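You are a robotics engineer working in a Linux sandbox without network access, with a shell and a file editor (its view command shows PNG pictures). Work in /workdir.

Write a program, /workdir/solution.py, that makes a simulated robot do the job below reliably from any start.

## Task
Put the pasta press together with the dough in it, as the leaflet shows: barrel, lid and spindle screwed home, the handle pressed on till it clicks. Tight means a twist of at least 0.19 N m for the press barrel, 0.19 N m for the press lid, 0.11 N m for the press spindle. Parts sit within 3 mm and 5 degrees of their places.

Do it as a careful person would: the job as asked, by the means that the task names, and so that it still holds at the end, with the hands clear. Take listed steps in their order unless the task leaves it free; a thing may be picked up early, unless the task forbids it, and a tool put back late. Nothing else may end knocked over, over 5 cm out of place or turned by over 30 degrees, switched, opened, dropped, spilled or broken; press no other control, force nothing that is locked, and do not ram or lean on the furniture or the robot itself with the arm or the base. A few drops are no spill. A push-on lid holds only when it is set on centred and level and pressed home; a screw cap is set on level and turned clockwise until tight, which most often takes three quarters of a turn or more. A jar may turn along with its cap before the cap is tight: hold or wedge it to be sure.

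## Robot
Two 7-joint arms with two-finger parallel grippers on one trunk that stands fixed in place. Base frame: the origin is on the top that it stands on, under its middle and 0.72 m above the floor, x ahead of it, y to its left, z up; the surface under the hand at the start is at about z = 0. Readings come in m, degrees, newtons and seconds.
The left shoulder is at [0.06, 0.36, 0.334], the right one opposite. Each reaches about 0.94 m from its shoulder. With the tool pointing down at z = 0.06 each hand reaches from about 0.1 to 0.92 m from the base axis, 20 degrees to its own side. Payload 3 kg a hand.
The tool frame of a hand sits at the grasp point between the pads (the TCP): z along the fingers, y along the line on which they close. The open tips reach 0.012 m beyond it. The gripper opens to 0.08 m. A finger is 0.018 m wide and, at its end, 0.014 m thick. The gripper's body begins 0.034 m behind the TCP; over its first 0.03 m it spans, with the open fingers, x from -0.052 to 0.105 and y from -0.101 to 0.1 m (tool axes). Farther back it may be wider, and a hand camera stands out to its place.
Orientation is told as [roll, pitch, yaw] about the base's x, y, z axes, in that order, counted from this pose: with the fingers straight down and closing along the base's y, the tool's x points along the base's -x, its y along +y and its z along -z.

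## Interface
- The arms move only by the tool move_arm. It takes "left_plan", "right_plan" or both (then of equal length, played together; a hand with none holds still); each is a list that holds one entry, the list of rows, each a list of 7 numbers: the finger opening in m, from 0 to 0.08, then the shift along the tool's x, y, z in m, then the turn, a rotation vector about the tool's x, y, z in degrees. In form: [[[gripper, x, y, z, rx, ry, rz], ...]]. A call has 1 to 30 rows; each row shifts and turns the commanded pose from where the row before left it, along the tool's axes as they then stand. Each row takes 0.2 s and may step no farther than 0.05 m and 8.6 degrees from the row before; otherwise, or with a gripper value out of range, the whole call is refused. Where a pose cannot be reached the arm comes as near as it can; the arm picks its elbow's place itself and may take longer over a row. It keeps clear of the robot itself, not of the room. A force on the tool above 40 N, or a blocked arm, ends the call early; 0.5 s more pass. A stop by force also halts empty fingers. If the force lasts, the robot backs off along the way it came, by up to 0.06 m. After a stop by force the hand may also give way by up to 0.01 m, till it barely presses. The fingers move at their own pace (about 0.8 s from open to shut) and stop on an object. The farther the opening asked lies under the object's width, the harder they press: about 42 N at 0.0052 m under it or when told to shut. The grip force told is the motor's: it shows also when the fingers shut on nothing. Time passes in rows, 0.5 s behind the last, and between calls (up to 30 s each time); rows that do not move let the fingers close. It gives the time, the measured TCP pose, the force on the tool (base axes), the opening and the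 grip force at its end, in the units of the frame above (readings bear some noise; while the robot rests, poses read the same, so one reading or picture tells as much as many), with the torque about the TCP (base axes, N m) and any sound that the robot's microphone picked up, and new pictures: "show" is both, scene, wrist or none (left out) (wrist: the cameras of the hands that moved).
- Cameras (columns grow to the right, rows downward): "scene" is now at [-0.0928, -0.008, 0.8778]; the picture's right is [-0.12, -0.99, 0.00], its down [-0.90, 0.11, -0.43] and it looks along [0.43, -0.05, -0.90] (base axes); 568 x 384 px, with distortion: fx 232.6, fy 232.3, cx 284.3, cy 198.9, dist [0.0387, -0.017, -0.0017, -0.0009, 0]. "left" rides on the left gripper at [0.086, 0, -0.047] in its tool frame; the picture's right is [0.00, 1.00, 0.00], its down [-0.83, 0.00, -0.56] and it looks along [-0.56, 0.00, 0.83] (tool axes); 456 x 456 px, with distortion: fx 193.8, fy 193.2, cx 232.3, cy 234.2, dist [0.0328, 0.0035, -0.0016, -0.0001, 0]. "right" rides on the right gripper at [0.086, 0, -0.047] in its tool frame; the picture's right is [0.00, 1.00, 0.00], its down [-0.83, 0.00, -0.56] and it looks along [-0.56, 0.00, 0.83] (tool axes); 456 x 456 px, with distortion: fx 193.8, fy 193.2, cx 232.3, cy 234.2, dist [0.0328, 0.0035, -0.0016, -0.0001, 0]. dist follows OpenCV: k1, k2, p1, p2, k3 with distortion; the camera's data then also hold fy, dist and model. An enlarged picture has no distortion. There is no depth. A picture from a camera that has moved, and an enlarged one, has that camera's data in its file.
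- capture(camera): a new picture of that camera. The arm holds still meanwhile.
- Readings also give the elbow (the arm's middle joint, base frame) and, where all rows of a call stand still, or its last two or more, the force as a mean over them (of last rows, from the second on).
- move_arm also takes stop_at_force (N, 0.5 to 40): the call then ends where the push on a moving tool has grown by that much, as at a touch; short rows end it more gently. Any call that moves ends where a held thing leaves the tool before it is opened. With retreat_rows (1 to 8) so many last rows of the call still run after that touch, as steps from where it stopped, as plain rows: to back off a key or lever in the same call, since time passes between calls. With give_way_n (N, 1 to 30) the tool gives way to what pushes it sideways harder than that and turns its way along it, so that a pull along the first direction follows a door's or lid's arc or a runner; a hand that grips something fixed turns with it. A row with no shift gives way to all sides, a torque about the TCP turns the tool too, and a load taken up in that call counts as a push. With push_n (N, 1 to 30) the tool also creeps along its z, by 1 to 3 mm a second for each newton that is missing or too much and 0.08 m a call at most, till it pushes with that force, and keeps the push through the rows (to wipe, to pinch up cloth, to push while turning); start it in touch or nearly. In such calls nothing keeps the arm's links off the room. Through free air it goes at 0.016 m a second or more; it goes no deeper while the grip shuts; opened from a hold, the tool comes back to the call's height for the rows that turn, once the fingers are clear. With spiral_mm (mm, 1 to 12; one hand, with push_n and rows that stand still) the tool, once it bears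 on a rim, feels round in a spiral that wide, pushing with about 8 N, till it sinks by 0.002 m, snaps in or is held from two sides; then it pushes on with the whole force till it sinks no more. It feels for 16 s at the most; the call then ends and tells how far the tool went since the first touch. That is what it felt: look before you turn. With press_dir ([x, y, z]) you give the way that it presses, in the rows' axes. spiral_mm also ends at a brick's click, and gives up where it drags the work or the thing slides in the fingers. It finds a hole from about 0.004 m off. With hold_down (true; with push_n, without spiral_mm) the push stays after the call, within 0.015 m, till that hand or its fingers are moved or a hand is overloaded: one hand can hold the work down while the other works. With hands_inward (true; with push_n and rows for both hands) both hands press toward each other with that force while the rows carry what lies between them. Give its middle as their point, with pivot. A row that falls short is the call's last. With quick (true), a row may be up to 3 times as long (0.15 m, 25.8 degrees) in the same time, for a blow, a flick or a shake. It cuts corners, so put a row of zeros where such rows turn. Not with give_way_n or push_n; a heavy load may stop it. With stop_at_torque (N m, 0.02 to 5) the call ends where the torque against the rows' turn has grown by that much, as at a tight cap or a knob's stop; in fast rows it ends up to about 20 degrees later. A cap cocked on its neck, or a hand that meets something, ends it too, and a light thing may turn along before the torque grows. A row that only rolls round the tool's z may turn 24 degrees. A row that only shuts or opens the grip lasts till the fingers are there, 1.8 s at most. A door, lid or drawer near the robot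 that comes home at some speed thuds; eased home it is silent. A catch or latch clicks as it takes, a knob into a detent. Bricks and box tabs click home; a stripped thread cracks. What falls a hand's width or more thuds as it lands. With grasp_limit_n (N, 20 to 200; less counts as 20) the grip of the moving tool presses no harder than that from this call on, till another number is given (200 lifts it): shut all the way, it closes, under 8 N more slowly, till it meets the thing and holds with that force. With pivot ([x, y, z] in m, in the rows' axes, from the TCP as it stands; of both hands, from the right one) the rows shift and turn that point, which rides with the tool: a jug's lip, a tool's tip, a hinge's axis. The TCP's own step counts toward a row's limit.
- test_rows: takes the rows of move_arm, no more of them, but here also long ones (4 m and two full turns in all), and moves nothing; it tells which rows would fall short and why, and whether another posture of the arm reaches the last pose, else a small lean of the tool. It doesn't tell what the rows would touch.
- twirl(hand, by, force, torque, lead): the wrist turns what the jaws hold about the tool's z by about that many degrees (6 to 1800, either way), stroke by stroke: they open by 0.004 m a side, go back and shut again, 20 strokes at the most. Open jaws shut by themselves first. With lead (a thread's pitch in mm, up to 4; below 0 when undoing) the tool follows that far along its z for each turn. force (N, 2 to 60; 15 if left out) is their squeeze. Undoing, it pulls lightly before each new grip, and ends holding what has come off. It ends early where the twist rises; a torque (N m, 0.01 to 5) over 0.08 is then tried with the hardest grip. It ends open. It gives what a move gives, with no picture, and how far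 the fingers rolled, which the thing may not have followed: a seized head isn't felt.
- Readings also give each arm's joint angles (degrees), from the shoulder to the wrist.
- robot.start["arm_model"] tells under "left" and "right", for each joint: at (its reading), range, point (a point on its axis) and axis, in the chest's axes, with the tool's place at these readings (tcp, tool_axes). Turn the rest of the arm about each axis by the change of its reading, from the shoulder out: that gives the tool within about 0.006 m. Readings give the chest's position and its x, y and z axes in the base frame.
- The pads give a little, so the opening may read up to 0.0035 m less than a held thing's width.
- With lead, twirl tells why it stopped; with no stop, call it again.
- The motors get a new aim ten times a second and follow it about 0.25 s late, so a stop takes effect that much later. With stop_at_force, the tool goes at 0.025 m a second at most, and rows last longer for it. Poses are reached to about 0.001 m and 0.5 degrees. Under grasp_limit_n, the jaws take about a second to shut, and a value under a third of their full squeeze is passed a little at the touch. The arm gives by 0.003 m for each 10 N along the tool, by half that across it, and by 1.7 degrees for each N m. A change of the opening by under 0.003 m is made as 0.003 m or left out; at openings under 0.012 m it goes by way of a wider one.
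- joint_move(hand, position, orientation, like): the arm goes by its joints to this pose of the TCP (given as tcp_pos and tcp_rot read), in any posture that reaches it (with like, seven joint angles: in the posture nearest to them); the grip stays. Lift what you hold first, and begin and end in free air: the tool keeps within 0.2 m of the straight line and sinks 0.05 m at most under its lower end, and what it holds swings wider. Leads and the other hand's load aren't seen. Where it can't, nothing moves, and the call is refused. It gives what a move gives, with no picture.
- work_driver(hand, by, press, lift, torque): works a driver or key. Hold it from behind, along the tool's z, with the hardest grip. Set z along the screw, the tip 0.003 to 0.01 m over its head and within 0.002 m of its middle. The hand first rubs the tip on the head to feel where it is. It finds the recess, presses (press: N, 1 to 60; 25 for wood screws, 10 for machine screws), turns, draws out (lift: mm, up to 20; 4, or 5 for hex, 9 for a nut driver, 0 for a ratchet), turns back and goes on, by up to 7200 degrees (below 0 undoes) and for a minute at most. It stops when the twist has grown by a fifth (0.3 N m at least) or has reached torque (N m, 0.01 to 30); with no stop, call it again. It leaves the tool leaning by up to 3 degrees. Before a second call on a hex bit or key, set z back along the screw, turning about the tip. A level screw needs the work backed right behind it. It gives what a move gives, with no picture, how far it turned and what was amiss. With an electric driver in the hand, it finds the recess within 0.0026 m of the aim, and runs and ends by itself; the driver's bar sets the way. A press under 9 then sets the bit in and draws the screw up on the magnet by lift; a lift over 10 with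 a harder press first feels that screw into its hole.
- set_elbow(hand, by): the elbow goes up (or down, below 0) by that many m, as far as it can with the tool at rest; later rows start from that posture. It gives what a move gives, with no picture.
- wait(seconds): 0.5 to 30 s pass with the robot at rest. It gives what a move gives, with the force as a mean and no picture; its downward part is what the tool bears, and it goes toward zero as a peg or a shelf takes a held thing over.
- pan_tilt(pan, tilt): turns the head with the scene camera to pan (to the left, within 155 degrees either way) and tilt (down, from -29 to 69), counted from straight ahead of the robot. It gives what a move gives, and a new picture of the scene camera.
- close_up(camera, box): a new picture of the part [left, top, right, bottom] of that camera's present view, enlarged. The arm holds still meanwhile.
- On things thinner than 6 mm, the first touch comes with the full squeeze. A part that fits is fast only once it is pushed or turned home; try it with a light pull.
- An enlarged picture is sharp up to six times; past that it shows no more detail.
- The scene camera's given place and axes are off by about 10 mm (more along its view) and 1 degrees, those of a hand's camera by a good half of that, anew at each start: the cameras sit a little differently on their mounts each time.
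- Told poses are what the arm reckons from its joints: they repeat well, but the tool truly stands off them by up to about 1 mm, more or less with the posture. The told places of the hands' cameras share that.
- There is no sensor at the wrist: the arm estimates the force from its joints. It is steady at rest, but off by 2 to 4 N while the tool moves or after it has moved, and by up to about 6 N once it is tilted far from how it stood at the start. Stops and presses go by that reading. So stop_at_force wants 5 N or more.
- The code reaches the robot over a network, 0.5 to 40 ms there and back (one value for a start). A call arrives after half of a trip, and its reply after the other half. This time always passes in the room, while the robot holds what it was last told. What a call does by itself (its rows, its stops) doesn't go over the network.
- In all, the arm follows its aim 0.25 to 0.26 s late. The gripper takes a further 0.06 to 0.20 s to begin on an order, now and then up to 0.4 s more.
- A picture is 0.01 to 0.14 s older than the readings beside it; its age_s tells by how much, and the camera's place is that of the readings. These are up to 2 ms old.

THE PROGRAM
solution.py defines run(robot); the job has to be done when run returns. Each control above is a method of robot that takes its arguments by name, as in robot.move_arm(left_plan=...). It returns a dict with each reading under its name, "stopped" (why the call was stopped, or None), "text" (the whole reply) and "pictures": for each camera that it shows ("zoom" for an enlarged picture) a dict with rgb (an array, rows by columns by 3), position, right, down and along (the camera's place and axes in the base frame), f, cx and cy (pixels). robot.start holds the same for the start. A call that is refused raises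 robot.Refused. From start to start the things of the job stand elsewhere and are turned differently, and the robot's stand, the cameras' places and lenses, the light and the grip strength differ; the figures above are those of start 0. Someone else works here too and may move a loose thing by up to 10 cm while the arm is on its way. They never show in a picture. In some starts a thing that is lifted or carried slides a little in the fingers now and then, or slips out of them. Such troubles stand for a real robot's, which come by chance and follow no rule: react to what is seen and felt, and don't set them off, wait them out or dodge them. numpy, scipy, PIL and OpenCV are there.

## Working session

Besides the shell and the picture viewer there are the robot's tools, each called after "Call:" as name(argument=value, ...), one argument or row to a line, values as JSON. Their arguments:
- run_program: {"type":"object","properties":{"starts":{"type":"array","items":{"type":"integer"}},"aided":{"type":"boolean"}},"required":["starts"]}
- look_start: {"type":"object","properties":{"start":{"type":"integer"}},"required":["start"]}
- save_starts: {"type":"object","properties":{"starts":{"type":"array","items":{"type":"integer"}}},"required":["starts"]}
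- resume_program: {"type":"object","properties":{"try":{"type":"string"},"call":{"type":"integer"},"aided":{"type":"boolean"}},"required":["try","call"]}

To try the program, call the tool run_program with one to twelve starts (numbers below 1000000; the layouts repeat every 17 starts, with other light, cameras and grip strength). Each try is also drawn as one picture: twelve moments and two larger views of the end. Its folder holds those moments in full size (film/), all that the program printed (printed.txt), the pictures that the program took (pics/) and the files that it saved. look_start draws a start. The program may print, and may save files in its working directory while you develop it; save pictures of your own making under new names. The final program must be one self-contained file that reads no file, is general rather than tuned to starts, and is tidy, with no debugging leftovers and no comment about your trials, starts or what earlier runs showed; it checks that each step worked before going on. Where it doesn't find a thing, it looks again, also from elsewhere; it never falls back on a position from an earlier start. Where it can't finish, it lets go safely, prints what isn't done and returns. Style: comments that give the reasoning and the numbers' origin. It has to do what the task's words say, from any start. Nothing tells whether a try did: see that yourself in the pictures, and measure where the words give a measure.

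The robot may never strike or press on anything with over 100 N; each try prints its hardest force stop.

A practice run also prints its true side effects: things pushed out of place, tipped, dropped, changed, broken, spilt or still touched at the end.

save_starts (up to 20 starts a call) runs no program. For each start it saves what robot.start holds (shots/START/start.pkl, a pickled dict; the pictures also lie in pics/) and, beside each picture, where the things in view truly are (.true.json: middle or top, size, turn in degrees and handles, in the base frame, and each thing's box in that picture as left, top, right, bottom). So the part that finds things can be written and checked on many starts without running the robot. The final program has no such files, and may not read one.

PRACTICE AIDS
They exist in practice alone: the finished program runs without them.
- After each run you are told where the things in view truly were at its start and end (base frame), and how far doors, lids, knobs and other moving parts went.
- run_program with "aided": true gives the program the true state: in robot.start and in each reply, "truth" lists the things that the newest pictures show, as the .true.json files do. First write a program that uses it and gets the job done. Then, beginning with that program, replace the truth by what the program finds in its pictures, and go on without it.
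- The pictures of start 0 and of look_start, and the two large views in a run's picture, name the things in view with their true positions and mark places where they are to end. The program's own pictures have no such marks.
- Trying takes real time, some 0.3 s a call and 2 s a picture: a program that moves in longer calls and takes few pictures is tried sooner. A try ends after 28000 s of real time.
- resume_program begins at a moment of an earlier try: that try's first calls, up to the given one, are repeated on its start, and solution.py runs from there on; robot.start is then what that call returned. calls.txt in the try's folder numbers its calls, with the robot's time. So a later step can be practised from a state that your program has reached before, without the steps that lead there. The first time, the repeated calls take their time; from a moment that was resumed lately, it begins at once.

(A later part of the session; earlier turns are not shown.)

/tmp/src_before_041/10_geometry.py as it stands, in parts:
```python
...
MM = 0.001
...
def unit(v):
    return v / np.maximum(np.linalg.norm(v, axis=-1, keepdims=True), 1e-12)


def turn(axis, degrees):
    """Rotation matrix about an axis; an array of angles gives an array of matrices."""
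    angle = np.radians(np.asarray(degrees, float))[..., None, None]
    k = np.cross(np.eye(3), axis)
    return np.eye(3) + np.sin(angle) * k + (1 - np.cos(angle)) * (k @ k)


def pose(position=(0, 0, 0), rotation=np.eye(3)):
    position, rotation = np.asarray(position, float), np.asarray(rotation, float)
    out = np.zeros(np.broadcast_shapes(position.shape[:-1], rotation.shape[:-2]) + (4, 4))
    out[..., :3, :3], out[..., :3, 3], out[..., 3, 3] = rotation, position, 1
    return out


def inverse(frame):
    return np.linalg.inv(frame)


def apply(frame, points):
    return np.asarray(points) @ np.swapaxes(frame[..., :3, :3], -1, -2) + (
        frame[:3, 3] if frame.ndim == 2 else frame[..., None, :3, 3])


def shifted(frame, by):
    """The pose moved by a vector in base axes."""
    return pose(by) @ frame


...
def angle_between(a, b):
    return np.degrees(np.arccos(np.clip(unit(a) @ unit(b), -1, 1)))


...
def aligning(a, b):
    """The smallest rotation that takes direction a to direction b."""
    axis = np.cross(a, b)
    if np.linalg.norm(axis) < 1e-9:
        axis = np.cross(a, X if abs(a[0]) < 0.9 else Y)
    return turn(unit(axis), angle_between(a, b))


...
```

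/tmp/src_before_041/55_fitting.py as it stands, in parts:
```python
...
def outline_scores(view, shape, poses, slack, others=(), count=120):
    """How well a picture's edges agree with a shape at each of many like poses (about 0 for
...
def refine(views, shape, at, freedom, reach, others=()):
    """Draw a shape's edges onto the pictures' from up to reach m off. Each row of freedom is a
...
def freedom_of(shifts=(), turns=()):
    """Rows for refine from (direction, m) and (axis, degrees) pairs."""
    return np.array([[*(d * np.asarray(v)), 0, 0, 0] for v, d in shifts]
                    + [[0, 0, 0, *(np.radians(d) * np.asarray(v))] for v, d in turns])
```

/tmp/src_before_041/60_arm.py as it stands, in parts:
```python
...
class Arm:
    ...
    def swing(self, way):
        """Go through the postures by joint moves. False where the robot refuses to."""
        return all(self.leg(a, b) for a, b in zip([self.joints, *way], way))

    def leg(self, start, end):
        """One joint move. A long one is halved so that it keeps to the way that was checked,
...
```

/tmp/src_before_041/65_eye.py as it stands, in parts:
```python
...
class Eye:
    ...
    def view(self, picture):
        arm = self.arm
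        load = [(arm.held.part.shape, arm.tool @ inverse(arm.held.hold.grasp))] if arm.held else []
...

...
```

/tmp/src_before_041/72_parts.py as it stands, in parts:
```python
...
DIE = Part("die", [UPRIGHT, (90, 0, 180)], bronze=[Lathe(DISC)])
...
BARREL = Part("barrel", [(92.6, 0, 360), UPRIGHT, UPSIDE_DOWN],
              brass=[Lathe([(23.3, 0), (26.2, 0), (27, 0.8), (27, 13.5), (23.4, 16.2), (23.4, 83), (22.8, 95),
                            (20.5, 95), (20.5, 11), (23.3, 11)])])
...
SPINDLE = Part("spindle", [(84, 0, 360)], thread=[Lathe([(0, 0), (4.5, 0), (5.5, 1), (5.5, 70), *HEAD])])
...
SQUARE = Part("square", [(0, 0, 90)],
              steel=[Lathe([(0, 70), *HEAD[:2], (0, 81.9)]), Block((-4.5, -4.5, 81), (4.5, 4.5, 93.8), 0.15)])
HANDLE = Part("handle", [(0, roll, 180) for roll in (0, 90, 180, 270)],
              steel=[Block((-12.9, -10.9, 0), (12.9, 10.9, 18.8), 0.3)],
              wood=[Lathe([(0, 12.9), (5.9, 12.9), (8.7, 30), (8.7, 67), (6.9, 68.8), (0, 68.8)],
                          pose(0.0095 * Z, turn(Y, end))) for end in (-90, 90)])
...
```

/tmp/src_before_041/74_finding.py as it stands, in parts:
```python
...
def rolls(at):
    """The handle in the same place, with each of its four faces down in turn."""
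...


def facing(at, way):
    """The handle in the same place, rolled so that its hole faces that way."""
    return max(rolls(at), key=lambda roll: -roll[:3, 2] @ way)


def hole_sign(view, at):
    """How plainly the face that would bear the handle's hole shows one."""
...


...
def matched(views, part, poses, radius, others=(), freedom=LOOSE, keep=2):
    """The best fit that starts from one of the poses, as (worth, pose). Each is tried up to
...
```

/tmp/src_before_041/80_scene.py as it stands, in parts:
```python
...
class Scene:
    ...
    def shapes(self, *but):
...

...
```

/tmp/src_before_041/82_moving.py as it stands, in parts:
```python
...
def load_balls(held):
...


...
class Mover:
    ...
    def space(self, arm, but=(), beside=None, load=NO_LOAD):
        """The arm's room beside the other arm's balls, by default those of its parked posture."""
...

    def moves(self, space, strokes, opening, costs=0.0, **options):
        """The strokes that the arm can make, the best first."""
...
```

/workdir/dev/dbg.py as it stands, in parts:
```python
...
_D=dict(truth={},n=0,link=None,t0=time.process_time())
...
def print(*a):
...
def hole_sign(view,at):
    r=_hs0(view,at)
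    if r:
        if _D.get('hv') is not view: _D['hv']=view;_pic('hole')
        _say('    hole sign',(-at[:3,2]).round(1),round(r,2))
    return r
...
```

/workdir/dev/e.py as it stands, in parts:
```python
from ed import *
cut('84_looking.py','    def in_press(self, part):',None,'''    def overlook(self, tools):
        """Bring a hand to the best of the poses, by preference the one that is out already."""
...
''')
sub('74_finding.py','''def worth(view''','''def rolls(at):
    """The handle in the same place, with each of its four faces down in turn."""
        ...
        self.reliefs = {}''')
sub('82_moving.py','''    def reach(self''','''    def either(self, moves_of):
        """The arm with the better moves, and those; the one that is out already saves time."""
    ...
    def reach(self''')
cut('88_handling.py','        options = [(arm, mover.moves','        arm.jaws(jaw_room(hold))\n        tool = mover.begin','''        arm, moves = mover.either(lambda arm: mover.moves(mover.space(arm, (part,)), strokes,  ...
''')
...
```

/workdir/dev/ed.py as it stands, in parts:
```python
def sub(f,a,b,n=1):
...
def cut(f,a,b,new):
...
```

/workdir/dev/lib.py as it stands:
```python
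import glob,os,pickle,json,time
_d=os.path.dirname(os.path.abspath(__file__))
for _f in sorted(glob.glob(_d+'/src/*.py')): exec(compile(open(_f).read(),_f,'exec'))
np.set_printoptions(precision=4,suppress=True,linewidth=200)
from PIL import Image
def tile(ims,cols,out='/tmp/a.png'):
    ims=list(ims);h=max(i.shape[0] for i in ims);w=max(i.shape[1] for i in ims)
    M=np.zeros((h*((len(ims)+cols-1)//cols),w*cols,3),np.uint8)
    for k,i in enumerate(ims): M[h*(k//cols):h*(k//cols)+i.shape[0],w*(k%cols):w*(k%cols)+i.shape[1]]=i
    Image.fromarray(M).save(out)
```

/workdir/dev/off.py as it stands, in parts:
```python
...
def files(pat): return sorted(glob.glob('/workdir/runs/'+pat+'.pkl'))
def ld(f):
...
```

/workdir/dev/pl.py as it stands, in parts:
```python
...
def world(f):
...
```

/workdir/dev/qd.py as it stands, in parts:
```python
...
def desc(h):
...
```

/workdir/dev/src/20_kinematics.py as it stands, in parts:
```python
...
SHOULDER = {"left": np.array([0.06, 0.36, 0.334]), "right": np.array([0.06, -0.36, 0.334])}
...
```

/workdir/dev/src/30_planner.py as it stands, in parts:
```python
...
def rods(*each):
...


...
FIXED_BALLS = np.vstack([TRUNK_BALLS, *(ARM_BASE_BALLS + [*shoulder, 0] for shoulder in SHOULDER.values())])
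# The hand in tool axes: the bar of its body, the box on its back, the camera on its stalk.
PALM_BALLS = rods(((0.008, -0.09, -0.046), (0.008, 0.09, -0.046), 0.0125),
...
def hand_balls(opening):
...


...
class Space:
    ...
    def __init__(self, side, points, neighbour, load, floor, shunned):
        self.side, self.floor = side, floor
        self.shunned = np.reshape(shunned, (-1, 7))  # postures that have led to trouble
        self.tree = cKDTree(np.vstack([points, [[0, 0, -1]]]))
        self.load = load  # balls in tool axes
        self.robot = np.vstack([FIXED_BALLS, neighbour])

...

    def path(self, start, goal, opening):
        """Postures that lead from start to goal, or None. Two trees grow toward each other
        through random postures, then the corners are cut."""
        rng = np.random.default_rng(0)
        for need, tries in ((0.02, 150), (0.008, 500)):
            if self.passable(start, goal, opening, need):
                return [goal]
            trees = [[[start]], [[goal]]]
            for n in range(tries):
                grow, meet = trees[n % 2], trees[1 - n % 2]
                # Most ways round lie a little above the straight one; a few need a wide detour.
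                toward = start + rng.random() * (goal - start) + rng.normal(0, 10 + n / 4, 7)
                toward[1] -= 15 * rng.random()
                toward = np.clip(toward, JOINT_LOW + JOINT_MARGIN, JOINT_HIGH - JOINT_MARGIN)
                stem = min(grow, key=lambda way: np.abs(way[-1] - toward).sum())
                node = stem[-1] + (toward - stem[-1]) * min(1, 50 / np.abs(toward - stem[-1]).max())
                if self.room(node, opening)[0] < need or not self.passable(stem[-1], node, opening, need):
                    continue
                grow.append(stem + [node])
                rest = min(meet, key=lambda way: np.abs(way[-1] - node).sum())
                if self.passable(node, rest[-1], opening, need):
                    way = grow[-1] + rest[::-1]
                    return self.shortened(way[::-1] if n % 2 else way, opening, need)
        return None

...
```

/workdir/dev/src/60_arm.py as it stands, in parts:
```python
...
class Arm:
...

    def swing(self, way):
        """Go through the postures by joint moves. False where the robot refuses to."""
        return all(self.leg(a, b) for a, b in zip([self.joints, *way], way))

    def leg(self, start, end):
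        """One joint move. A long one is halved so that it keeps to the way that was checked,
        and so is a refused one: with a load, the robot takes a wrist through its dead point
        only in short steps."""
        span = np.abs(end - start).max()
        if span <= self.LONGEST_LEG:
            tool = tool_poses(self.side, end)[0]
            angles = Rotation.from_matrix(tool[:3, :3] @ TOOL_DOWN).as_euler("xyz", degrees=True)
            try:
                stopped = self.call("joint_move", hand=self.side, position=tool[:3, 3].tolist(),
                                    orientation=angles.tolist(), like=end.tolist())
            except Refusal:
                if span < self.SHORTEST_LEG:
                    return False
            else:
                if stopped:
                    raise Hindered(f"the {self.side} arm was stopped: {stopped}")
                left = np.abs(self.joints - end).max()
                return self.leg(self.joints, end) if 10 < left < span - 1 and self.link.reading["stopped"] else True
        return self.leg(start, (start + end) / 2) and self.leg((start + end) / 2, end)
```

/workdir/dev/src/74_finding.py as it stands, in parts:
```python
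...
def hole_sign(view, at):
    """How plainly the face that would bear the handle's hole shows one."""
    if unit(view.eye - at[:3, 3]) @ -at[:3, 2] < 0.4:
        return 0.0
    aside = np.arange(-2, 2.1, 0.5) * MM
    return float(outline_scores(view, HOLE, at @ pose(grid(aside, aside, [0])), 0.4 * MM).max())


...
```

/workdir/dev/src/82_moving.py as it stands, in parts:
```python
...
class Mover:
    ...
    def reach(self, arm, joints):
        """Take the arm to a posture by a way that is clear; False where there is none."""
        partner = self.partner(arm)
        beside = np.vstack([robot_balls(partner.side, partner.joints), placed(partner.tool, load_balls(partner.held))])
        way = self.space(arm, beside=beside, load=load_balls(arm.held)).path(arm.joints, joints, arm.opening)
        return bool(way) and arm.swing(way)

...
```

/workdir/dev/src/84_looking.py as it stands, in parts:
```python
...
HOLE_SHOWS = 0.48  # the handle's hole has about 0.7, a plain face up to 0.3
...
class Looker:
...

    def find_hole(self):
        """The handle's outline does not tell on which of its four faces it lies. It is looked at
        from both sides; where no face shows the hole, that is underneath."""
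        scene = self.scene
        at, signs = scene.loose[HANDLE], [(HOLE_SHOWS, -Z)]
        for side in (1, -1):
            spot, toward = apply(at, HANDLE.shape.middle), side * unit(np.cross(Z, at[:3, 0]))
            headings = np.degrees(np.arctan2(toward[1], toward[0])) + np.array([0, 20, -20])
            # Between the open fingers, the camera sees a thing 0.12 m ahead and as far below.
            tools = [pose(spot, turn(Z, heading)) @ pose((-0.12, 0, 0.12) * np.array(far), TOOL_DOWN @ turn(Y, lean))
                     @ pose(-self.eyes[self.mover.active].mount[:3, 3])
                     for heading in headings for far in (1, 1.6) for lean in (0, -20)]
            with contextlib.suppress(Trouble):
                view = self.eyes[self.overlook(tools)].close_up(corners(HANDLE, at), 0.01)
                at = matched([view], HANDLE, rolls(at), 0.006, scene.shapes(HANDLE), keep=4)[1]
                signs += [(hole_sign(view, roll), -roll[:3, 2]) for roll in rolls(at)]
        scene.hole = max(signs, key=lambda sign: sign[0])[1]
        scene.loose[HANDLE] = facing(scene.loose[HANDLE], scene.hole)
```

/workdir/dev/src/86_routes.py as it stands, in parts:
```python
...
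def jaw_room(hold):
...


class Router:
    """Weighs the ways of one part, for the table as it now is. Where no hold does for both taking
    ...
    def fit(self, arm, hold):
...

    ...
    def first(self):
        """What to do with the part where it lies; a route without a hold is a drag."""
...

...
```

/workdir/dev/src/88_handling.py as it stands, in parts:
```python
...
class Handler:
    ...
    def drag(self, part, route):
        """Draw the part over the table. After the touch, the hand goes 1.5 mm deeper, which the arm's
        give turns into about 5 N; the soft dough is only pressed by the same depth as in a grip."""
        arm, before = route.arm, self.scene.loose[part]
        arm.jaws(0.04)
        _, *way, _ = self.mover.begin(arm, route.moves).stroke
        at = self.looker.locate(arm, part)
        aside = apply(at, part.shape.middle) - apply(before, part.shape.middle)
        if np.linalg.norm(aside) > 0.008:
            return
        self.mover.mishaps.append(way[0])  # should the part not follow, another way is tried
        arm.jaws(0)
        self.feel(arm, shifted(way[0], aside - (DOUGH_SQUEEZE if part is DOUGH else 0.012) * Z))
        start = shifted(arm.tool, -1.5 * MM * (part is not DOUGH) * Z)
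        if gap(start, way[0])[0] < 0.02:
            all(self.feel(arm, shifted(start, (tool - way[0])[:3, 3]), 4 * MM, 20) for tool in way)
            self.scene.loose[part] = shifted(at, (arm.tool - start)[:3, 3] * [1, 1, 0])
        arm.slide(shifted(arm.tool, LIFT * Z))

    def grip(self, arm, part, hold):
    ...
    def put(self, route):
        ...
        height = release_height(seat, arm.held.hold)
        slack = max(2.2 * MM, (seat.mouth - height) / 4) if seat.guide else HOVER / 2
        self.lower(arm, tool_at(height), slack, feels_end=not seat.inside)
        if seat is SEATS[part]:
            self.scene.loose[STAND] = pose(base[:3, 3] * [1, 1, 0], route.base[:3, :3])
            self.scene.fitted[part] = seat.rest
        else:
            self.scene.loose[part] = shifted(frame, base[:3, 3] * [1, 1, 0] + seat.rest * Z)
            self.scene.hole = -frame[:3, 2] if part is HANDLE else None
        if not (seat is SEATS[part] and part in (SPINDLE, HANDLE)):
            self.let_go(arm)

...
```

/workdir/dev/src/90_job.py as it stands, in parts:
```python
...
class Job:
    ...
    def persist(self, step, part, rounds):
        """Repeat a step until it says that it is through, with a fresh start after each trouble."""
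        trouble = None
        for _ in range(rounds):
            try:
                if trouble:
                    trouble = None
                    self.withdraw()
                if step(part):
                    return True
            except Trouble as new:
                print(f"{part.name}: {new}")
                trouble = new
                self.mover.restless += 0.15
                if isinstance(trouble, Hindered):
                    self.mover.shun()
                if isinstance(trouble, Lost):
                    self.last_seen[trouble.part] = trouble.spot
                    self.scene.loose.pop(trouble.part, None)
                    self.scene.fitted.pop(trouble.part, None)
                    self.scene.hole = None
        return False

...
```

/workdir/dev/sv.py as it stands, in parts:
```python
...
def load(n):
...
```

```bash
cd /workdir/dev; cat > q.py <<'E'
from qd import *
from scipy.optimize import least_squares
D=[d for d in pickle.load(open('/tmp/stops.pkl','rb')) if d[1]!='post' and 'body' in d[3] and d[4][0][0]<.045 and d[4][1][0]>.03]
hb=hand_balls(.06)
C=np.array([apply(d[2],hb[:,:3]) for d in D]);C[:,:,1]=np.abs(C[:,:,1]);print(len(D))
def seg(C,a,b):
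    t=np.clip((C-a)@(b-a)/((b-a)@(b-a)),0,1);return np.linalg.norm(C-a-t[...,None]*(b-a),axis=-1)
def gaps(p):
    return (seg(C,np.array([p[0],.36,p[1]]),np.array([p[2],.36,p[3]]))-hb[:,3]-p[4])
for x0 in ([.06,0,.06,.2,.1],[0,.06,.06,.06,.1],[.06,.05,.06,.1,.1]):
    r=least_squares(lambda p:gaps(p).min(1),x0,loss='soft_l1',f_scale=.002);print(r.x.round(3),np.percentile(r.fun*1000,[0,10,25,50,75,90,100]).round(1))
g=gaps(r.x);i=g.argmin(1)
for k in np.unique(i): print(k,hb[k].round(3),(i==k).sum(),(g.min(1)[i==k]*1000).round().astype(int)[:20])
E
timeout 300 ./py q.py
```

```text
171
[ 0.082 -0.571  0.06   0.13   0.101] [-10.1  -4.6  -2.1   0.    2.1   4.1  14.7]
[0.063 0.025 0.06  0.13  0.101] [-10.1  -4.6  -2.1   0.    2.1   4.1  14.7]
[ 0.067 -0.003  0.056  0.184  0.101] [-12.3  -5.1  -2.1   0.1   2.    3.6  14.4]
0 [ 0.008 -0.09  -0.046  0.012] 8 [ 1  1 14 -3  7 -2  2  1]
18 [ 0.008  0.09  -0.046  0.012] 7 [ 1 -4  3  0 -1 -3  3]
19 [-0.008 -0.09  -0.046  0.012] 10 [2 3 2 2 2 3 1 3 3 2]
37 [-0.008  0.09  -0.046  0.012] 11 [-12   0   3  -2   4   2  -4   1   0   2   2]
38 [ 0.    -0.083 -0.066  0.023] 4 [0 3 0 0]
49 [ 0.    -0.08  -0.102  0.029] 30 [-1 -7 -4  0  8 -2  6 -1 -2  4  0  1 -4  0 -2 -6  0 -7 -2  4]
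56 [ 0.     0.08  -0.102  0.029] 25 [  0   0  -3  -1   8   0  -3   2   0  -7   1  -1  -7   1  -7  -4  -5 -10  -9  -9]
57 [-0.035 -0.006 -0.055  0.022] 9 [ 2  0  0 -1 -4  1  5 -1  3]
58 [-0.035  0.006 -0.065  0.022] 5 [ 3  1 -2 -1 -1]
63 [ 0.084  0.    -0.064  0.024] 2 [-5 14]
64 [ 0.088  0.    -0.068  0.024] 58 [ 0 -2 -2  2  3  1  2 -3  4 -2  0  0 -2  4  2  3  3 -2  1  1]
67 [0.003 0.037 0.005 0.007] 1 [1]
71 [-0.003 -0.037  0.005  0.007] 1 [7]
```

```bash
cd /workdir/dev; cat > q.py <<'E'
from off import *
out=[]
for f in files('03[5-9]*/d*_hand_*')+files('04*/d*_hand_*')+files('03[5-9]*/d*_locate_*')+files('04*/d*_locate_*'):
    d=pickle.load(open(f,'rb'));hb=hand_balls(d['opening']);C=apply(d['tool'],hb[:,:3]);C[:,1]=np.abs(C[:,1])
    g=(np.linalg.norm(C-np.c_[np.full(len(C),.06),np.full(len(C),.36),np.clip(C[:,2],0,.15)],axis=1)-hb[:,3]-.1).min()
    if g<.03: out.append((round(g*1000),f[14:-4],d['tool'][:3,3].round(3).tolist()))
for o in sorted(out)[:30]: print(o)
E
timeout 500 ./py q.py; ls ../runs/041_start1701/*hand_spindle.pkl | wc -l; ./lg 41 1701 "hand_spindle" 14
```

```text
(-8, '036_start6/d019_locate_barrel', [0.174, -0.249, 0.095])
(-6, '036_start6/d020_locate_barrel', [0.176, -0.248, 0.095])
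(-6, '036_start6/d021_locate_barrel', [0.176, -0.246, 0.094])
(-6, '036_start6/d022_locate_barrel', [0.176, -0.247, 0.095])
(-6, '036_start6/d023_locate_barrel', [0.176, -0.247, 0.095])
(-6, '036_start6/d024_locate_barrel', [0.175, -0.248, 0.095])
(-6, '036_start6/d025_locate_barrel', [0.175, -0.248, 0.095])
(-6, '036_start6/d028_locate_barrel', [0.176, -0.247, 0.095])
(-5, '036_start6/d026_locate_barrel', [0.176, -0.247, 0.094])
(-5, '036_start6/d027_locate_barrel', [0.176, -0.246, 0.095])
(-2, '036_start0/d056_locate_lid', [0.236, -0.347, 0.104])
(-1, '036_start0/d052_locate_lid', [0.231, -0.35, 0.094])
(-1, '036_start0/d053_locate_lid', [0.231, -0.343, 0.099])
(-1, '036_start0/d057_locate_lid', [0.236, -0.348, 0.078])
(-1, '036_start6/d001_locate_die', [0.196, -0.365, 0.071])
(-1, '036_start6/d003_hand_die', [0.197, -0.363, 0.057])
(0, '036_start0/d054_locate_lid', [0.235, -0.347, 0.077])
(0, '036_start6/d002_locate_die', [0.198, -0.364, 0.046])
(3, '036_start0/d061_locate_lid', [0.235, -0.348, 0.102])
(3, '041_start1708/d044_locate_lid', [0.261, -0.305, 0.045])
(3, '041_start1708/d045_hand_lid', [0.261, -0.305, 0.055])
(4, '039_start6/d003_hand_die', [0.2, -0.364, 0.056])
(4, '041_start1700/d087_locate_handle', [0.164, -0.176, 0.044])
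(4, '041_start1700/d088_hand_handle', [0.163, -0.176, 0.054])
(5, '036_start1/d073_locate_spindle', [0.144, -0.176, 0.087])
(5, '041_start1712/d014_locate_barrel', [0.038, 0.2, 0.063])
(5, '041_start1715/d036_hand_piston', [0.096, 0.182, 0.068])
(6, '041_start1700/d086_locate_handle', [0.161, -0.175, 0.083])
(6, '041_start1701/d057_locate_spindle', [0.151, -0.175, 0.046])
(6, '041_start1708/d043_locate_lid', [0.26, -0.306, 0.086])
14
[559] d058_hand_spindle w 0.12 at [ 0.2304 -0.1702 0.0446] tilt 84.4 yaw 4 hold p[ 3.8 0. 76.5] tilt 78.5 w26 open 0.0251 grip 31.2
[567] d059_hand_spindle w 0.40 at [ 0.2806 -0.1559 0.0758] tilt 16.5 yaw 166 hold p[ 3.3 0.1 76.1] tilt 75.2 w26 open 0.0251 grip 31.1
[572] d061_hand_spindle w 0.49 at [ 0.368 -0.1837 0.0593] tilt 5.0 yaw 165 hold p[ 3.9 0.1 77.8] tilt 70.4 w26 open 0.0251 grip 31.3
[576] d063_hand_spindle w 0.43 at [ 0.36 -0.1813 0.0418] tilt 0.8 yaw 165 hold p[ 3.8 0. 77.6] tilt 71.3 w26 open 0.0251 grip 30.8
[603] d064_hand_spindle w 0.09 at [ 0.2758 -0.1552 0.0864] tilt 22.3 yaw 166 hold p[ 3.8 0. 77.6] tilt 71.3 w26 open 0.0251 grip 30.9
[608] d065_hand_spindle w 0.08 at [ 0.2753 -0.1551 0.0864] tilt 22.2 yaw 166 hold p[ 3.8 0. 77.6] tilt 71.3 w26 open 0.0251 grip 30.7
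[620] d066_hand_spindle w -0.00 at [ 0.2942 -0.1248 0.0616] tilt 83.9 yaw -44 hold p[ 3.8 0. 77.6] tilt 71.3 w26 open 0.0251 grip 31.0
[628] d067_hand_spindle w 0.02 at [ 0.2942 -0.1255 0.0624] tilt 84.4 yaw -44 hold p[ 3.8 0. 77.6] tilt 71.3 w26 open 0.0251 grip 31.2
[636] d068_hand_spindle w 0.02 at [ 0.2945 -0.125 0.0629] tilt 84.6 yaw -44 hold p[ 3.8 0. 77.6] tilt 71.3 w26 open 0.0251 grip 31.3
[644] d069_hand_spindle w 0.00 at [ 0.2943 -0.1245 0.0624] tilt 84.0 yaw -44 hold p[ 3.8 0. 77.6] tilt 71.3 w26 open 0.0251 grip 31.0
[652] d070_hand_spindle w -0.00 at [ 0.2951 -0.125 0.0617] tilt 83.9 yaw -44 hold p[ 3.8 0. 77.6] tilt 71.3 w26 open 0.0251 grip 31.5
[661] d071_hand_spindle w -0.00 at [ 0.3032 -0.1094 0.0623] tilt 84.1 yaw -15 hold p[ 3.8 0. 77.6] tilt 71.3 w26 open 0.0251 grip 31.7
[670] d072_hand_spindle w -0.03 at [ 0.3047 -0.1002 0.062 ] tilt 84.1 yaw 1 hold p[ 3.8 0. 77.6] tilt 71.3 w26 open 0.0251 grip 31.5
[686] d073_hand_spindle w -0.03 at [ 0.261 -0.0658 0.0614] tilt 84.2 yaw 106 hold p[ 3.8 0. 77.6] tilt 71.3 w26 open 0.0251 grip 30.6
```

```bash
cd /workdir/dev; W=230 ./lg 41 1712 ">>>|FIRST|NEXT|REFUSED|joint_move" 60 | sed -n 3,50p
```

```text
[154] FIRST barrel merit -3.11 right hold p[-3.9 0. 84.7] tilt -80.0 w47 q [ 59. 30. 24. 126. -98. 6. -32.] seat None 
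[186] >>> barrel: the right arm falls short
[188] FIRST barrel merit -3.35 right hold p[-3.9 0. 84.7] tilt -80.0 w47 q [ 85. 28. -3. 125. -96. -4. -26.] seat None 
[221] >>> barrel: the right arm falls short
[223] FIRST barrel merit -3.60 right hold p[-3.9 0. 84.7] tilt -80.0 w47 q [ 33. 42. 52. 128. -103. 23. -38.] seat None 
[256] REFUSED joint_move [ 33. 42. 52. 128. -103. 23. -38.] joint_move was refused: it found no way there; nothing moved
[266] >>> barrel: the right arm falls short
[268] FIRST barrel merit -3.70 right hold p[-3.9 0. 84.7] tilt -80.0 w47 q [-137. -35. -139. 127. -101. 16. -35.] seat None 
[299] >>> barrel: the right arm finds no way
[307] FIRST barrel merit -4.59 left hold p[-1.1 0. 80.6] tilt -35.0 w47 q [ 23. 79. 73. 156. -66. 121. 25.] seat None 
[342] >>> barrel: the left arm finds no way
[342] FIRST barrel merit -4.97 left hold p[-1.1 0. 80.6] tilt -35.0 w47 q [-152. -63. -107. 157. -62. 108. 19.] seat None 
[378] REFUSED joint_move [-152. -63. -107. 157. -62. 108. 19.] joint_move was refused: it found no way there; nothing moved
[379] REFUSED joint_move [-152. -63. -107. 157. -62. 108. 19.] joint_move was refused: it found no way there; nothing moved
[380] REFUSED joint_move [-152. -63. -107. 157. -62. 108. 19.] joint_move was refused: it found no way there; nothing moved
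[381] REFUSED joint_move [-152. -63. -107. 157. -62. 108. 19.] joint_move was refused: it found no way there; nothing moved
[381] >>> barrel: the left arm finds no way
[384] FIRST barrel merit -5.17 right hold p[ 2. 0. 50.3] tilt 80.0 w47 q [ 85. 26. -6. 125. -107. -7. -197.] seat None 
[434] >>> barrel: the right arm falls short
[437] FIRST barrel merit -6.03 left hold p[-1.1 0. 80.6] tilt -35.0 w47 q [ 32. 50. 72. 159. -56. 97. 13.] seat None 
[496] REFUSED joint_move [ 32. 50. 72. 159. -56. 97. 13.] joint_move was refused: it found no way there; nothing moved
[497] REFUSED joint_move [ 32. 50. 72. 159. -56. 97. 13.] joint_move was refused: it found no way there; nothing moved
[497] REFUSED joint_move [ 31. 57. 82. 159. -47. 96. 22.] joint_move was refused: it found no way there; nothing moved
[497] >>> barrel: the left arm finds no way
[500] FIRST barrel merit -5.62 right hold p[-3.9 0. 84.7] tilt -80.0 w47 q [ 34. 41. 51. 128. -102. 22. -38.] seat None 
[530] >>> barrel: the left arm has no way to its side
[540] FIRST barrel merit -5.81 right hold p[-3.9 0. 84.7] tilt -80.0 w47 q [ 34. 41. 51. 128. -102. 22. -38.] seat None 
[571] >>> barrel: the left arm has no way to its side
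[571] >>> Not done: barrel, dough, piston, lid, spindle, handle
```

```bash
cd /workdir/dev; rm -rf /tmp/src_before_046; cp -r src /tmp/src_before_046; cat > /tmp/p1.py <<'E'
from ed import *
sub('20_kinematics.py','''# The hand in tool axes:''','''# The robot itself stops an arm about 0.1 m from the axis of either base, well before they would touch.
KEEP_OFF_BALLS = rods(*(((x, y, 0.03), (x, y, 0.15), 0.091) for x, y, _ in SHOULDER.values()))
# The hand in tool axes:''')
sub('30_planner.py','np.vstack([FIXED_BALLS, neighbour])','np.vstack([FIXED_BALLS, KEEP_OFF_BALLS, neighbour])')
sub('30_planner.py','def path(self, start, goal, opening):','def path(self, start, goal, opening, rng):')
sub('30_planner.py','        rng = np.random.default_rng(0)\n','')
sub('82_moving.py','''        way = self.space(arm, beside=beside, load=load_balls(arm.held)).path(arm.joints, joints, arm.opening)
''','''        space = self.space(arm, beside=beside, load=load_balls(arm.held))
        way = space.path(arm.joints, joints, arm.opening, self.chance)
''')
cut('60_arm.py','    def swing(self, way):','    def leg(self','''    def swing(self, way):
        """Go through the postures by joint moves. False where the robot refuses to; the arm then
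        goes back the way it came, so as not to be left in a tight place."""
        way = [self.joints, *way]
        for i, (start, end) in enumerate(zip(way, way[1:])):
            if not self.leg(start, end):
                all(self.leg(self.joints, back) for back in way[i::-1])
                return False
        return True

''')
# handle's hole
sub('74_finding.py','''    """How plainly the face that would bear the handle's hole shows one."""
    if unit(view.eye - at[:3, 3]) @ -at[:3, 2] < 0.4:
        return 0.0
''','''    """How plainly the face that would bear the handle's hole shows one; NaN where it is turned away."""
    if unit(view.eye - at[:3, 3]) @ -at[:3, 2] < 0.4:
        return np.nan
''')
cut('84_looking.py','    def find_hole(self):','        for side in (1, -1):','''    def find_hole(self):
        """The handle's outline hardly tells on which of its four faces it lies, so it is looked at
        from both sides. A face that shows the hole settles it, and a plain one is ruled out. Among
        those out of sight the outline decides, with a slight leaning to the one underneath."""
        scene = self.scene
        at = scene.loose[HANDLE]
        ways = -rolls(at)[:, :3, 2]
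        signs, outlines = np.full(4, np.nan), -0.02 * ways[:, 2]
''')
cut('84_looking.py','                at = matched([view], HANDLE, rolls(at)',None,'''                fits = [matched([view], HANDLE, [facing(at, way)], 0.006, scene.shapes(HANDLE)) for way in ways]
                at = max(fits, key=lambda fit: fit[0])[1]
                outlines += [value / 2 for value, _ in fits]
                signs = np.fmax(signs, [hole_sign(view, facing(at, way)) for way in ways])
        scene.hole = ways[np.argmax(np.nan_to_num(signs - HOLE_SHOWS) + outlines)]
        scene.loose[HANDLE] = facing(scene.loose[HANDLE], scene.hole)
''')
sub('88_handling.py','''            self.scene.hole = -frame[:3, 2] if part is HANDLE else None
''','''            self.scene.hole = None
''')
sub('88_handling.py','''            self.scene.loose[part] = shifted(at, (arm.tool - start)[:3, 3] * [1, 1, 0])
''','''            self.scene.loose[part] = shifted(at, (arm.tool - start)[:3, 3] * [1, 1, 0])
            self.scene.hole = None  # the handle may have rolled over
''')
sub('dbg.py',"    if r:\n        if _D.get('hv')","    if r==r:\n        if _D.get('hv')")
E
PYTHONPATH=. python3 /tmp/p1.py; ./build.sh; cat lib.py py; cat > q.py <<'E'
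from qd import *
m=world('../runs/041_start1712/scene.pkl');m.scene.loose.pop(DIE);m.scene.fitted[DIE]=.1021
t=time.time();r=Router(m,BARREL).first();print(round(r.merit,2),desc(r.hold),r.arm.side,time.time()-t)
for mv in r.moves[:4]:
    hb=hand_balls(jaw_room(r.hold));C=apply(mv.stroke,hb[:,:3])
    g=(np.linalg.norm(C-np.stack([0*C[...,0]+.06,0*C[...,0]+.36,np.clip(C[...,2],0,.15)],-1),axis=-1)-hb[:,3]-.1).min(1)
    print(round(mv.merit,2),mv.joints.round(),np.degrees(np.arcsin(mv.stroke[2][2,1])).round(),(g*1000).round())
E
timeout 500 ./py q.py
```

```text
import glob,os,pickle,json,time
_d=os.path.dirname(os.path.abspath(__file__))
for _f in sorted(glob.glob(_d+'/src/*.py')): exec(compile(open(_f).read(),_f,'exec'))
np.set_printoptions(precision=4,suppress=True,linewidth=200)
from PIL import Image
def tile(ims,cols,out='/tmp/a.png'):
    ims=list(ims);h=max(i.shape[0] for i in ims);w=max(i.shape[1] for i in ims)
    M=np.zeros((h*((len(ims)+cols-1)//cols),w*cols,3),np.uint8)
    for k,i in enumerate(ims): M[h*(k//cols):h*(k//cols)+i.shape[0],w*(k%cols):w*(k%cols)+i.shape[1]]=i
    Image.fromarray(M).save(out)
#!/bin/bash
cd /workdir/dev; PYTHONPATH=/workdir/dev:$PYTHONPATH exec python3 "$@"
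-3.26 p[-4.  0. 63.] t-78 w47 right 15.270854473114014
-1.79 [  46.   34.   37.  126. -101.   14.  -35.] -24.0 [-8. -9. -9. -9.]
-3.41 [ 25.  52.  62. 127. -99.  39. -50.] -18.0 [-15. -15. -15. -15.]Traceback (most recent call last):
  File "/tmp/p1.py", line 2, in <module>
    sub('20_kinematics.py','''# The hand in tool axes:''','''# The robot itself stops an arm about 0.1 m from the axis of either base, well before they would touch.
    ~~~^^^^^^^^^^^^^^^^^^^^^^^^^^^^^^^^^^^^^^^^^^^^^^^^^^^^^^^^^^^^^^^^^^^^^^^^^^^^^^^^^^^^^^^^^^^^^^^^^^^^^^^^^^^^^^^^^^^^^^^^^^^^^^^^^^^^^^^^^^^^^^^^^^^^^^^^^^^^^
    KEEP_OFF_BALLS = rods(*(((x, y, 0.03), (x, y, 0.15), 0.091) for x, y, _ in SHOULDER.values()))
    ^^^^^^^^^^^^^^^^^^^^^^^^^^^^^^^^^^^^^^^^^^^^^^^^^^^^^^^^^^^^^^^^^^^^^^^^^^^^^^^^^^^^^^^^^^^^^^
    # The hand in tool axes:''')
    ^^^^^^^^^^^^^^^^^^^^^^^^^^^^
  File "/workdir/dev/ed.py", line 3, in sub
    s=open(p).read();assert a in s,(f,a);open(p,'w').write(s.replace(a,b,n))
                            ^^^^^^
AssertionError: ('20_kinematics.py', '# The hand in tool axes:')
```

```bash
cd /workdir/dev; sed -i "s/sub('20_kinematics.py'/sub('30_planner.py'/" /tmp/p1.py; PYTHONPATH=. python3 /tmp/p1.py && ./build.sh; timeout 500 ./py q.py
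```

```text
-3.92 p[-4.  0. 85.] t-80 w47 right 29.5667142868042
-2.88 [  27.   48.   59.  129. -105.   29.  -41.] -24.0 [8. 7. 7. 7.]
```

```bash
cd /workdir/dev; cat > q.py <<'E'
from off import *
def by_square(view, at, freedom):
    pivot = pose(0.082 * Z)
    tried = []
    y = freedom[3, 3:] / np.linalg.norm(freedom[3, 3:])
    head = apply(at, 0.082 * Z)
    for swivel in range(-20, 21, 4):
        spins = pose(head, turn(y, swivel)) @ pose(-head) @ at @ pose(rotation=turn(Z, np.arange(0, 90, 6)))
        start = max(spins, key=lambda spin: outline_scores(view, SQUARE.shape, spin[None], 0.6 * MM)[0])
        tried.append(refine([view], SQUARE.shape, start, np.vstack([freedom, freedom_of(turns=[(start[:3, 2], 5)])]), 1.5 * MM))
    found, share = max(tried, key=lambda fit: fit[1])
    return share, pose(found[:3, 3], aligning(at[:3, 2], found[:3, 2]) @ at[:3, :3])
if __name__=='__main__':
  for f in files('0[34]*/d*_hand_spindle'):
    d=pickle.load(open(f,'rb'));at=d['poses'][0] if len(d['poses'])==1 else d['poses'][10]
    a=angle_between(d['camera'][:3,3]-apply(at,.082*Z),at[:3,2])
    if a>32: continue
    d=ld(f);t=time.time();s,r=by_square(d['view'],at,d['freedom']);e=lambda p:((apply(p,SPINDLE.shape.middle)-d['T']['centre'])*1000).round(1) if d['T'] else ''
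    sw=lambda p:round(angle_between((inverse(p)@d['tool'])[:3,2],-Z),1)
    print(d['tag'][:-13],round(a),'prior',sw(at),e(at),'old',sw(d['at']),e(d['at']),'new',round(s,2),sw(r),e(r),round(time.time()-t,1))
E
timeout 560 ./py q.py
```

```text
036_start1/d075 24 prior 77.8 [ 0.3  0.  -0.8] old 81.1 [1.  0.1 0.6] new 0.75 78.4 [ 1.   0.  -0.8] 0.5
036_start1/d076 24 prior 77.8 [1.3 0.2 0.1] old 78.3 [ 1.5  0.3 -0.7] new 0.75 79.0 [ 1.1  0.4 -0.6] 0.6
036_start1/d078 25 prior 78.3 [ 0.6  1.1 -0.4] old 78.4 [ 0.6  1.1 -0.4] new 0.76 79.4 [-0.1  1.3 -0.1] 0.6
036_start1/d079 25 prior 78.4 [ 1.5  0.5 -0.9] old 78.4 [ 1.5  0.5 -1. ] new 0.77 79.5 [ 0.7  0.8 -0.5] 0.5
036_start1/d080 25 prior 78.4 [ 1.5  0.3 -1.1] old 78.4 [ 1.5  0.3 -1.1] new 0.76 78.3 [ 1.6  0.2 -1.2] 0.5
036_start1/d081 25 prior 78.4 [ 1.5  0.8 -0.8] old 78.4 [ 1.5  0.9 -0.8] new 0.76 78.4 [ 1.5  0.8 -0.7] 0.5
036_start11/d069 20 prior 77.8 [ 0.3 -1.7 -1.2] old 78.0 [ 0.8 -1.5 -0.6] new 0.71 80.9 [ 0.5 -0.8  1.5] 0.5
036_start11/d070 20 prior 77.8 [-1.8 -0.1 -1.6] old 78.1 [-0.8 -0.1 -1.6] new 0.71 77.8 [-1.1 -0.1 -1.8] 0.5
036_start11/d072 19 prior 77.6 [-0.  -1.2 -1.7] old 77.9 [ 0.  -1.2 -1.5] new 0.68 78.0 [ 0.  -1.3 -1.5] 0.5
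036_start11/d073 19 prior 77.6 [ 0.1 -1.7 -1.3] old 77.9 [ 0.3 -1.8 -1.1] new 0.72 78.1 [ 0.3 -1.9 -1. ] 0.5
036_start11/d074 19 prior 77.6 [ 0.2 -1.4 -1.6] old 77.9 [ 0.3 -1.4 -1.4] new 0.68 77.5 [ 0.1 -1.5 -1.7] 0.5
036_start11/d075 19 prior 77.6 [-0.5 -0.9 -1.6] old 77.8 [-0.4 -1.1 -1.5] new 0.7 78.0 [-0.7 -1.  -1.4] 0.5
036_start11/d076 19 prior 77.6 [-0.4 -0.4 -1.4] old 77.8 [-0.4 -0.6 -1.2] new 0.63 78.0 [-0.5 -0.6 -1.1] 0.5
036_start11/d077 19 prior 77.6 [-0.7  0.1 -1.9] old 77.5 [-0.8 -0.  -2. ] new 0.76 74.7 [-1.5 -0.  -4. ] 0.5
036_start11/d078 19 prior 77.5 [-1.  -0.3 -1.3] old 78.0 [-0.8 -0.3 -0.9] new 0.76 74.5 [-1.6 -0.5 -3.4] 0.5
036_start11/d079 20 prior 78.0 [-0.7 -0.1 -0.7] old 77.9 [-0.6 -0.1 -0.7] new 0.77 74.8 [-1.3 -0.3 -3. ] 0.5
036_start13/d070 20 prior 77.9 [ 0.3  0.  -1.6] old 77.6 [-0.3  0.3 -0.8] new 0.74 77.1 [ 0.7  0.2 -1.7] 0.5
036_start13/d071 20 prior 77.6 [-0.2  0.5 -0.3] old 71.7 [-4.2  2.2 -2.4] new 0.78 77.7 [-0.5  0.5 -0.9] 0.5
036_start13/d073 20 prior 77.6 [-0.4 -0.3 -1.2] old 78.1 [-0.3 -0.5 -1. ] new 0.76 78.3 [ 0.4 -0.5 -1.2] 0.5
036_start13/d074 20 prior 78.1 [-0.2 -0.5 -0.5] old 78.1 [-0.4 -0.5 -0.4] new 0.71 78.2 [ 0.2 -0.6 -0.7] 0.5
036_start13/d075 20 prior 78.1 [ 0.2  0.6 -2.4] old 80.7 [-1.3  1.4  0.3] new 0.72 83.5 [0.8 0.3 0.1] 0.5
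036_start13/d076 23 prior 80.7 [-2.1  0.9 -1.1] old 84.7 [ 0.  -0.3 -0.6] new 0.73 85.4 [ 0.4 -0.  -0.4] 0.5
036_start13/d077 27 prior 84.7 [ 0.1  0.2 -2.1] old 86.9 [ 0.6 -0.1 -1.4] new 0.74 86.9 [ 0.7  0.3 -1.3] 0.5
036_start3/d082 19 prior 78.1 [-0.9  0.1 -0.9] old 78.0 [-1.5  0.5 -0.8] new 0.8 78.2 [-1.5  0.5 -0.7] 0.5
036_start3/d083 19 prior 78.0 [-1.1 -0.5 -1.5] old 77.8 [-0.9 -0.7 -0.7] new 0.65 76.5 [-2.1 -0.1 -1.9] 0.5
036_start3/d085 19 prior 77.8 [-0.  -0.1 -1.1] old 78.5 [ 0.4  0.7 -1.3] new 0.72 78.1 [ 0.4  0.8 -1.6] 0.5
036_start3/d086 19 prior 77.8 [ 0.1 -0.2 -0.7] old 78.0 [-0.2 -1.1 -0.1] new 0.72 78.1 [ 0.6  0.6 -1.2] 0.5
036_start3/d087 19 prior 77.8 [ 0.3 -0.9 -1.1] old 77.9 [ 0.5  0.  -0.4] new 0.67 78.7 [ 0.2 -1.8 -1.1] 0.5
036_start3/d088 19 prior 77.8 [-0.6 -0.2 -0.4] old 77.9 [-0.3  0.7  0.2] new 0.68 78.3 [-0.8 -1.2 -0.8] 0.5
036_start3/d089 19 prior 77.8 [-0.7 -0.2 -0.3] old 78.0 [-0.5  0.7  0.4] new 0.68 78.7 [-0.9 -1.1 -0.3] 0.5
036_start3/d090 19 prior 77.8 [ 0.4  0.1 -0.8] old 78.4 [ 0.8 -0.6 -0.9] new 0.67 78.5 [ 0.8 -0.7 -0.9] 0.5
036_start3/d091 19 prior 77.8 [-0.2  0.  -0.9] old 78.5 [ 0.4  0.9 -1.1] new 0.72 78.0 [ 0.3  1.  -1.5] 0.5
039_start13/d064 18 prior 78.2 [-0.9 -0.  -0.7] old 78.0 [-1.4 -0.  -0.6] new 0.74 77.7 [-1.5 -0.5 -0.7] 0.5
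039_start13/d065 17 prior 78.0 [-0.9  0.7 -0.2] old 77.9 [-1.   0.8 -0.3] new 0.75 77.2 [-1.5  0.9 -0.8] 0.5
039_start13/d068 21 prior 78.1 [ 0.8  0.3 -1.8] old 78.0 [ 0.6  0.9 -1.5] new 0.68 77.7 [ 0.4  0.9 -1.8] 0.5
039_start13/d069 20 prior 78.0 [-0.8  0.3 -1.3] old 78.0 [-0.8  0.3 -1.2] new 0.77 78.2 [-0.6  0.4 -1.1] 0.5
039_start13/d071 20 prior 78.0 [-0.5  1.2 -1.7] old 79.1 [ 0.1  0.7 -1.4] new 0.76 78.2 [-0.2  1.4 -1.6] 0.5
039_start13/d073 21 prior 79.1 [-0.8  0.1 -0.6] old 78.6 [-1.1  0.4 -0.8] new 0.76 78.3 [-1.   0.7 -0.8] 0.5
039_start13/d075 21 prior 78.6 [-0.8  0.1 -0.8] old 80.3 [ 0.1 -0.6 -0.2] new 0.77 78.4 [-0.7  0.4 -0.8] 0.5
039_start13/d077 21 prior 79.1 [-0.   0.6 -0.9] old 81.0 [ 1.2 -0.4  0.3] new 0.77 78.3 [-0.3  1.1 -1. ] 0.5
039_start15/d067 7 prior 65.2 [ 0.8 -0.9 -0.4] old 67.6 [ 0.8 -0.9  1.6] new 0.91 64.1 [ 1.  -0.8 -0.5] 0.5
039_start15/d068 6 prior 65.2 [-0.4  0.5 -1.7] old 72.4 [ 2.6 -2.4  0.4] new 0.87 65.6 [ 0.5  0.4 -1.6] 0.5
039_start15/d069 6 prior 65.2 [ 0.   0.5 -2. ] old 72.4 [ 3.  -2.4  0.1] new 0.86 65.6 [ 0.9  0.4 -1.9] 0.5
039_start15/d070 6 prior 65.2 [-0.7 -0.1 -1.7] old 67.6 [ 0.8 -1.  -1.1] new 0.84 65.8 [ 0.3 -0.1 -1.6] 0.5
039_start15/d072 5 prior 63.6 [-1.7  0.7 -2. ] old 63.7 [-1.6  0.8 -2.1] new 0.82 65.8 [-0.2  0.7 -1.8] 0.5
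039_start15/d073 5 prior 63.7 [-1.4  0.2 -1.8] old 63.6 [-1.5  0.2 -1.7] new 0.83 65.8 [ 0.   0.2 -1.5] 0.5
039_start16/d058 21 prior 78.0 [ 1.7  0.4 -1. ] old 78.8 [ 1.3  0.2 -0.1] new 0.7 78.3 [ 1.3 -0.  -0.4] 0.5
039_start4/d058 21 prior 78.2 [-0.3  0.2 -1.1] old 78.1 [-0.6  0.7 -1.3] new 0.71 76.8 [-0.9  0.8 -2.2] 0.5
039_start4/d059 21 prior 78.1 [-0.8  0.3 -1.6] old 78.1 [-0.8  0.3 -1.6] new 0.75 78.4 [-0.6  0.2 -1.4] 0.5
039_start4/d061 21 prior 78.1 [-0.5  0.7 -1. ] old 78.7 [-0.2  0.4 -0.9] new 0.75 78.1 [-0.3  1.  -1. ] 0.5
039_start4/d063 21 prior 78.7 [-0.5  0.3 -0.8] old 78.6 [-0.5  0.4 -0.8] new 0.76 78.0 [-0.7  0.9 -0.9] 0.5
041_start1700/d059 19 prior 78.1  old 78.7  new 0.68 75.5  0.5
041_start1700/d060 20 prior 78.7  old 78.9  new 0.76 78.5  0.5
041_start1700/d062 20 prior 78.9  old 78.9  new 0.72 77.4  0.5
041_start1700/d064 20 prior 78.9  old 78.9  new 0.72 76.1  0.5
041_start1700/d066 20 prior 78.9  old 78.9  new 0.71 77.7  0.5
041_start1701/d058 22 prior 78.0  old 78.5  new 0.71 78.6  0.5
041_start1701/d059 22 prior 78.5  old 75.2  new 0.83 74.7  0.5
041_start1701/d061 18 prior 75.2  old 70.4  new 0.8 74.9  0.5
041_start1701/d063 14 prior 70.4  old 71.3  new 0.8 75.0  0.5
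041_start1701/d064 14 prior 71.3  old 73.4  new 0.82 78.8  0.5
041_start1701/d065 14 prior 71.3  old 73.4  new 0.82 78.8  0.5
041_start1701/d066 14 prior 71.3  old 71.4  new 0.68 80.3  0.5
041_start1701/d067 14 prior 71.3  old 71.9  new 0.67 80.4  0.6
041_start1701/d068 14 prior 71.3  old 72.0  new 0.68 80.4  0.5
041_start1701/d069 14 prior 71.3  old 71.5  new 0.68 80.6  0.5
041_start1701/d070 14 prior 71.3  old 71.4  new 0.68 80.2  0.5
041_start1701/d071 14 prior 71.3  old 71.7  new 0.72 80.3  0.5
041_start1701/d072 14 prior 71.3  old 71.2  new 0.72 80.4  0.5
041_start1701/d073 14 prior 71.3  old 71.6  new 0.69 76.5  0.5
041_start1703/d066 23 prior 78.2  old 77.8  new 0.73 78.0  0.5
041_start1703/d067 23 prior 77.8  old 80.7  new 0.62 80.6  0.5
041_start1703/d069 26 prior 80.7  old 86.6  new 0.6 80.8  0.5
041_start1703/d071 26 prior 80.7  old 81.4  new 0.57 81.3  0.5
041_start1704/d058 29 prior 90.2  old 90.4  new 0.57 89.5  0.5
041_start1704/d059 30 prior 90.4  old 90.4  new 0.76 89.8  0.5
041_start1704/d061 30 prior 90.4  old 90.4  new 0.73 89.8  0.5
041_start1704/d063 30 prior 90.4  old 89.9  new 0.73 89.6  0.5
041_start1704/d064 29 prior 89.9  old 93.3  new 0.75 90.0  0.5
041_start1708/d065 22 prior 78.0  old 79.0  new 0.73 77.7  0.6
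041_start1708/d066 23 prior 79.0  old 78.0  new 0.77 78.1  0.6
041_start1708/d068 22 prior 78.0  old 78.2  new 0.79 78.4  0.6
041_start1708/d070 22 prior 78.2  old 79.2  new 0.78 78.3  0.6
041_start1708/d071 23 prior 79.2  old 79.1  new 0.77 78.4  0.6
041_start1708/d072 22 prior 78.2  old 79.2  new 0.78 78.4  0.6
041_start1709/d055 9 prior 64.9  old 58.3  new 0.78 59.3  0.7
041_start1709/d056 8 prior 64.1  old 63.8  new 0.91 63.3  0.6
041_start1709/d058 8 prior 63.8  old 62.6  new 0.95 64.5  0.6
041_start1709/d059 7 prior 62.6  old 62.6  new 0.93 63.9  0.6
041_start1715/d064 4 prior 65.2  old 64.5  new 0.9 65.8  0.6
041_start1715/d065 3 prior 64.5  old 62.7  new 0.93 64.9  0.6
041_start1715/d067 1 prior 62.7  old 63.1  new 0.92 63.8  0.6
041_start1715/d068 2 prior 63.1  old 65.2  new 0.92 63.9  0.6
041_start1715/d069 4 prior 65.2  old 66.4  new 0.92 63.9  0.6
041_start1715/d070 5 prior 66.4  old 66.6  new 0.92 63.9  0.6
```

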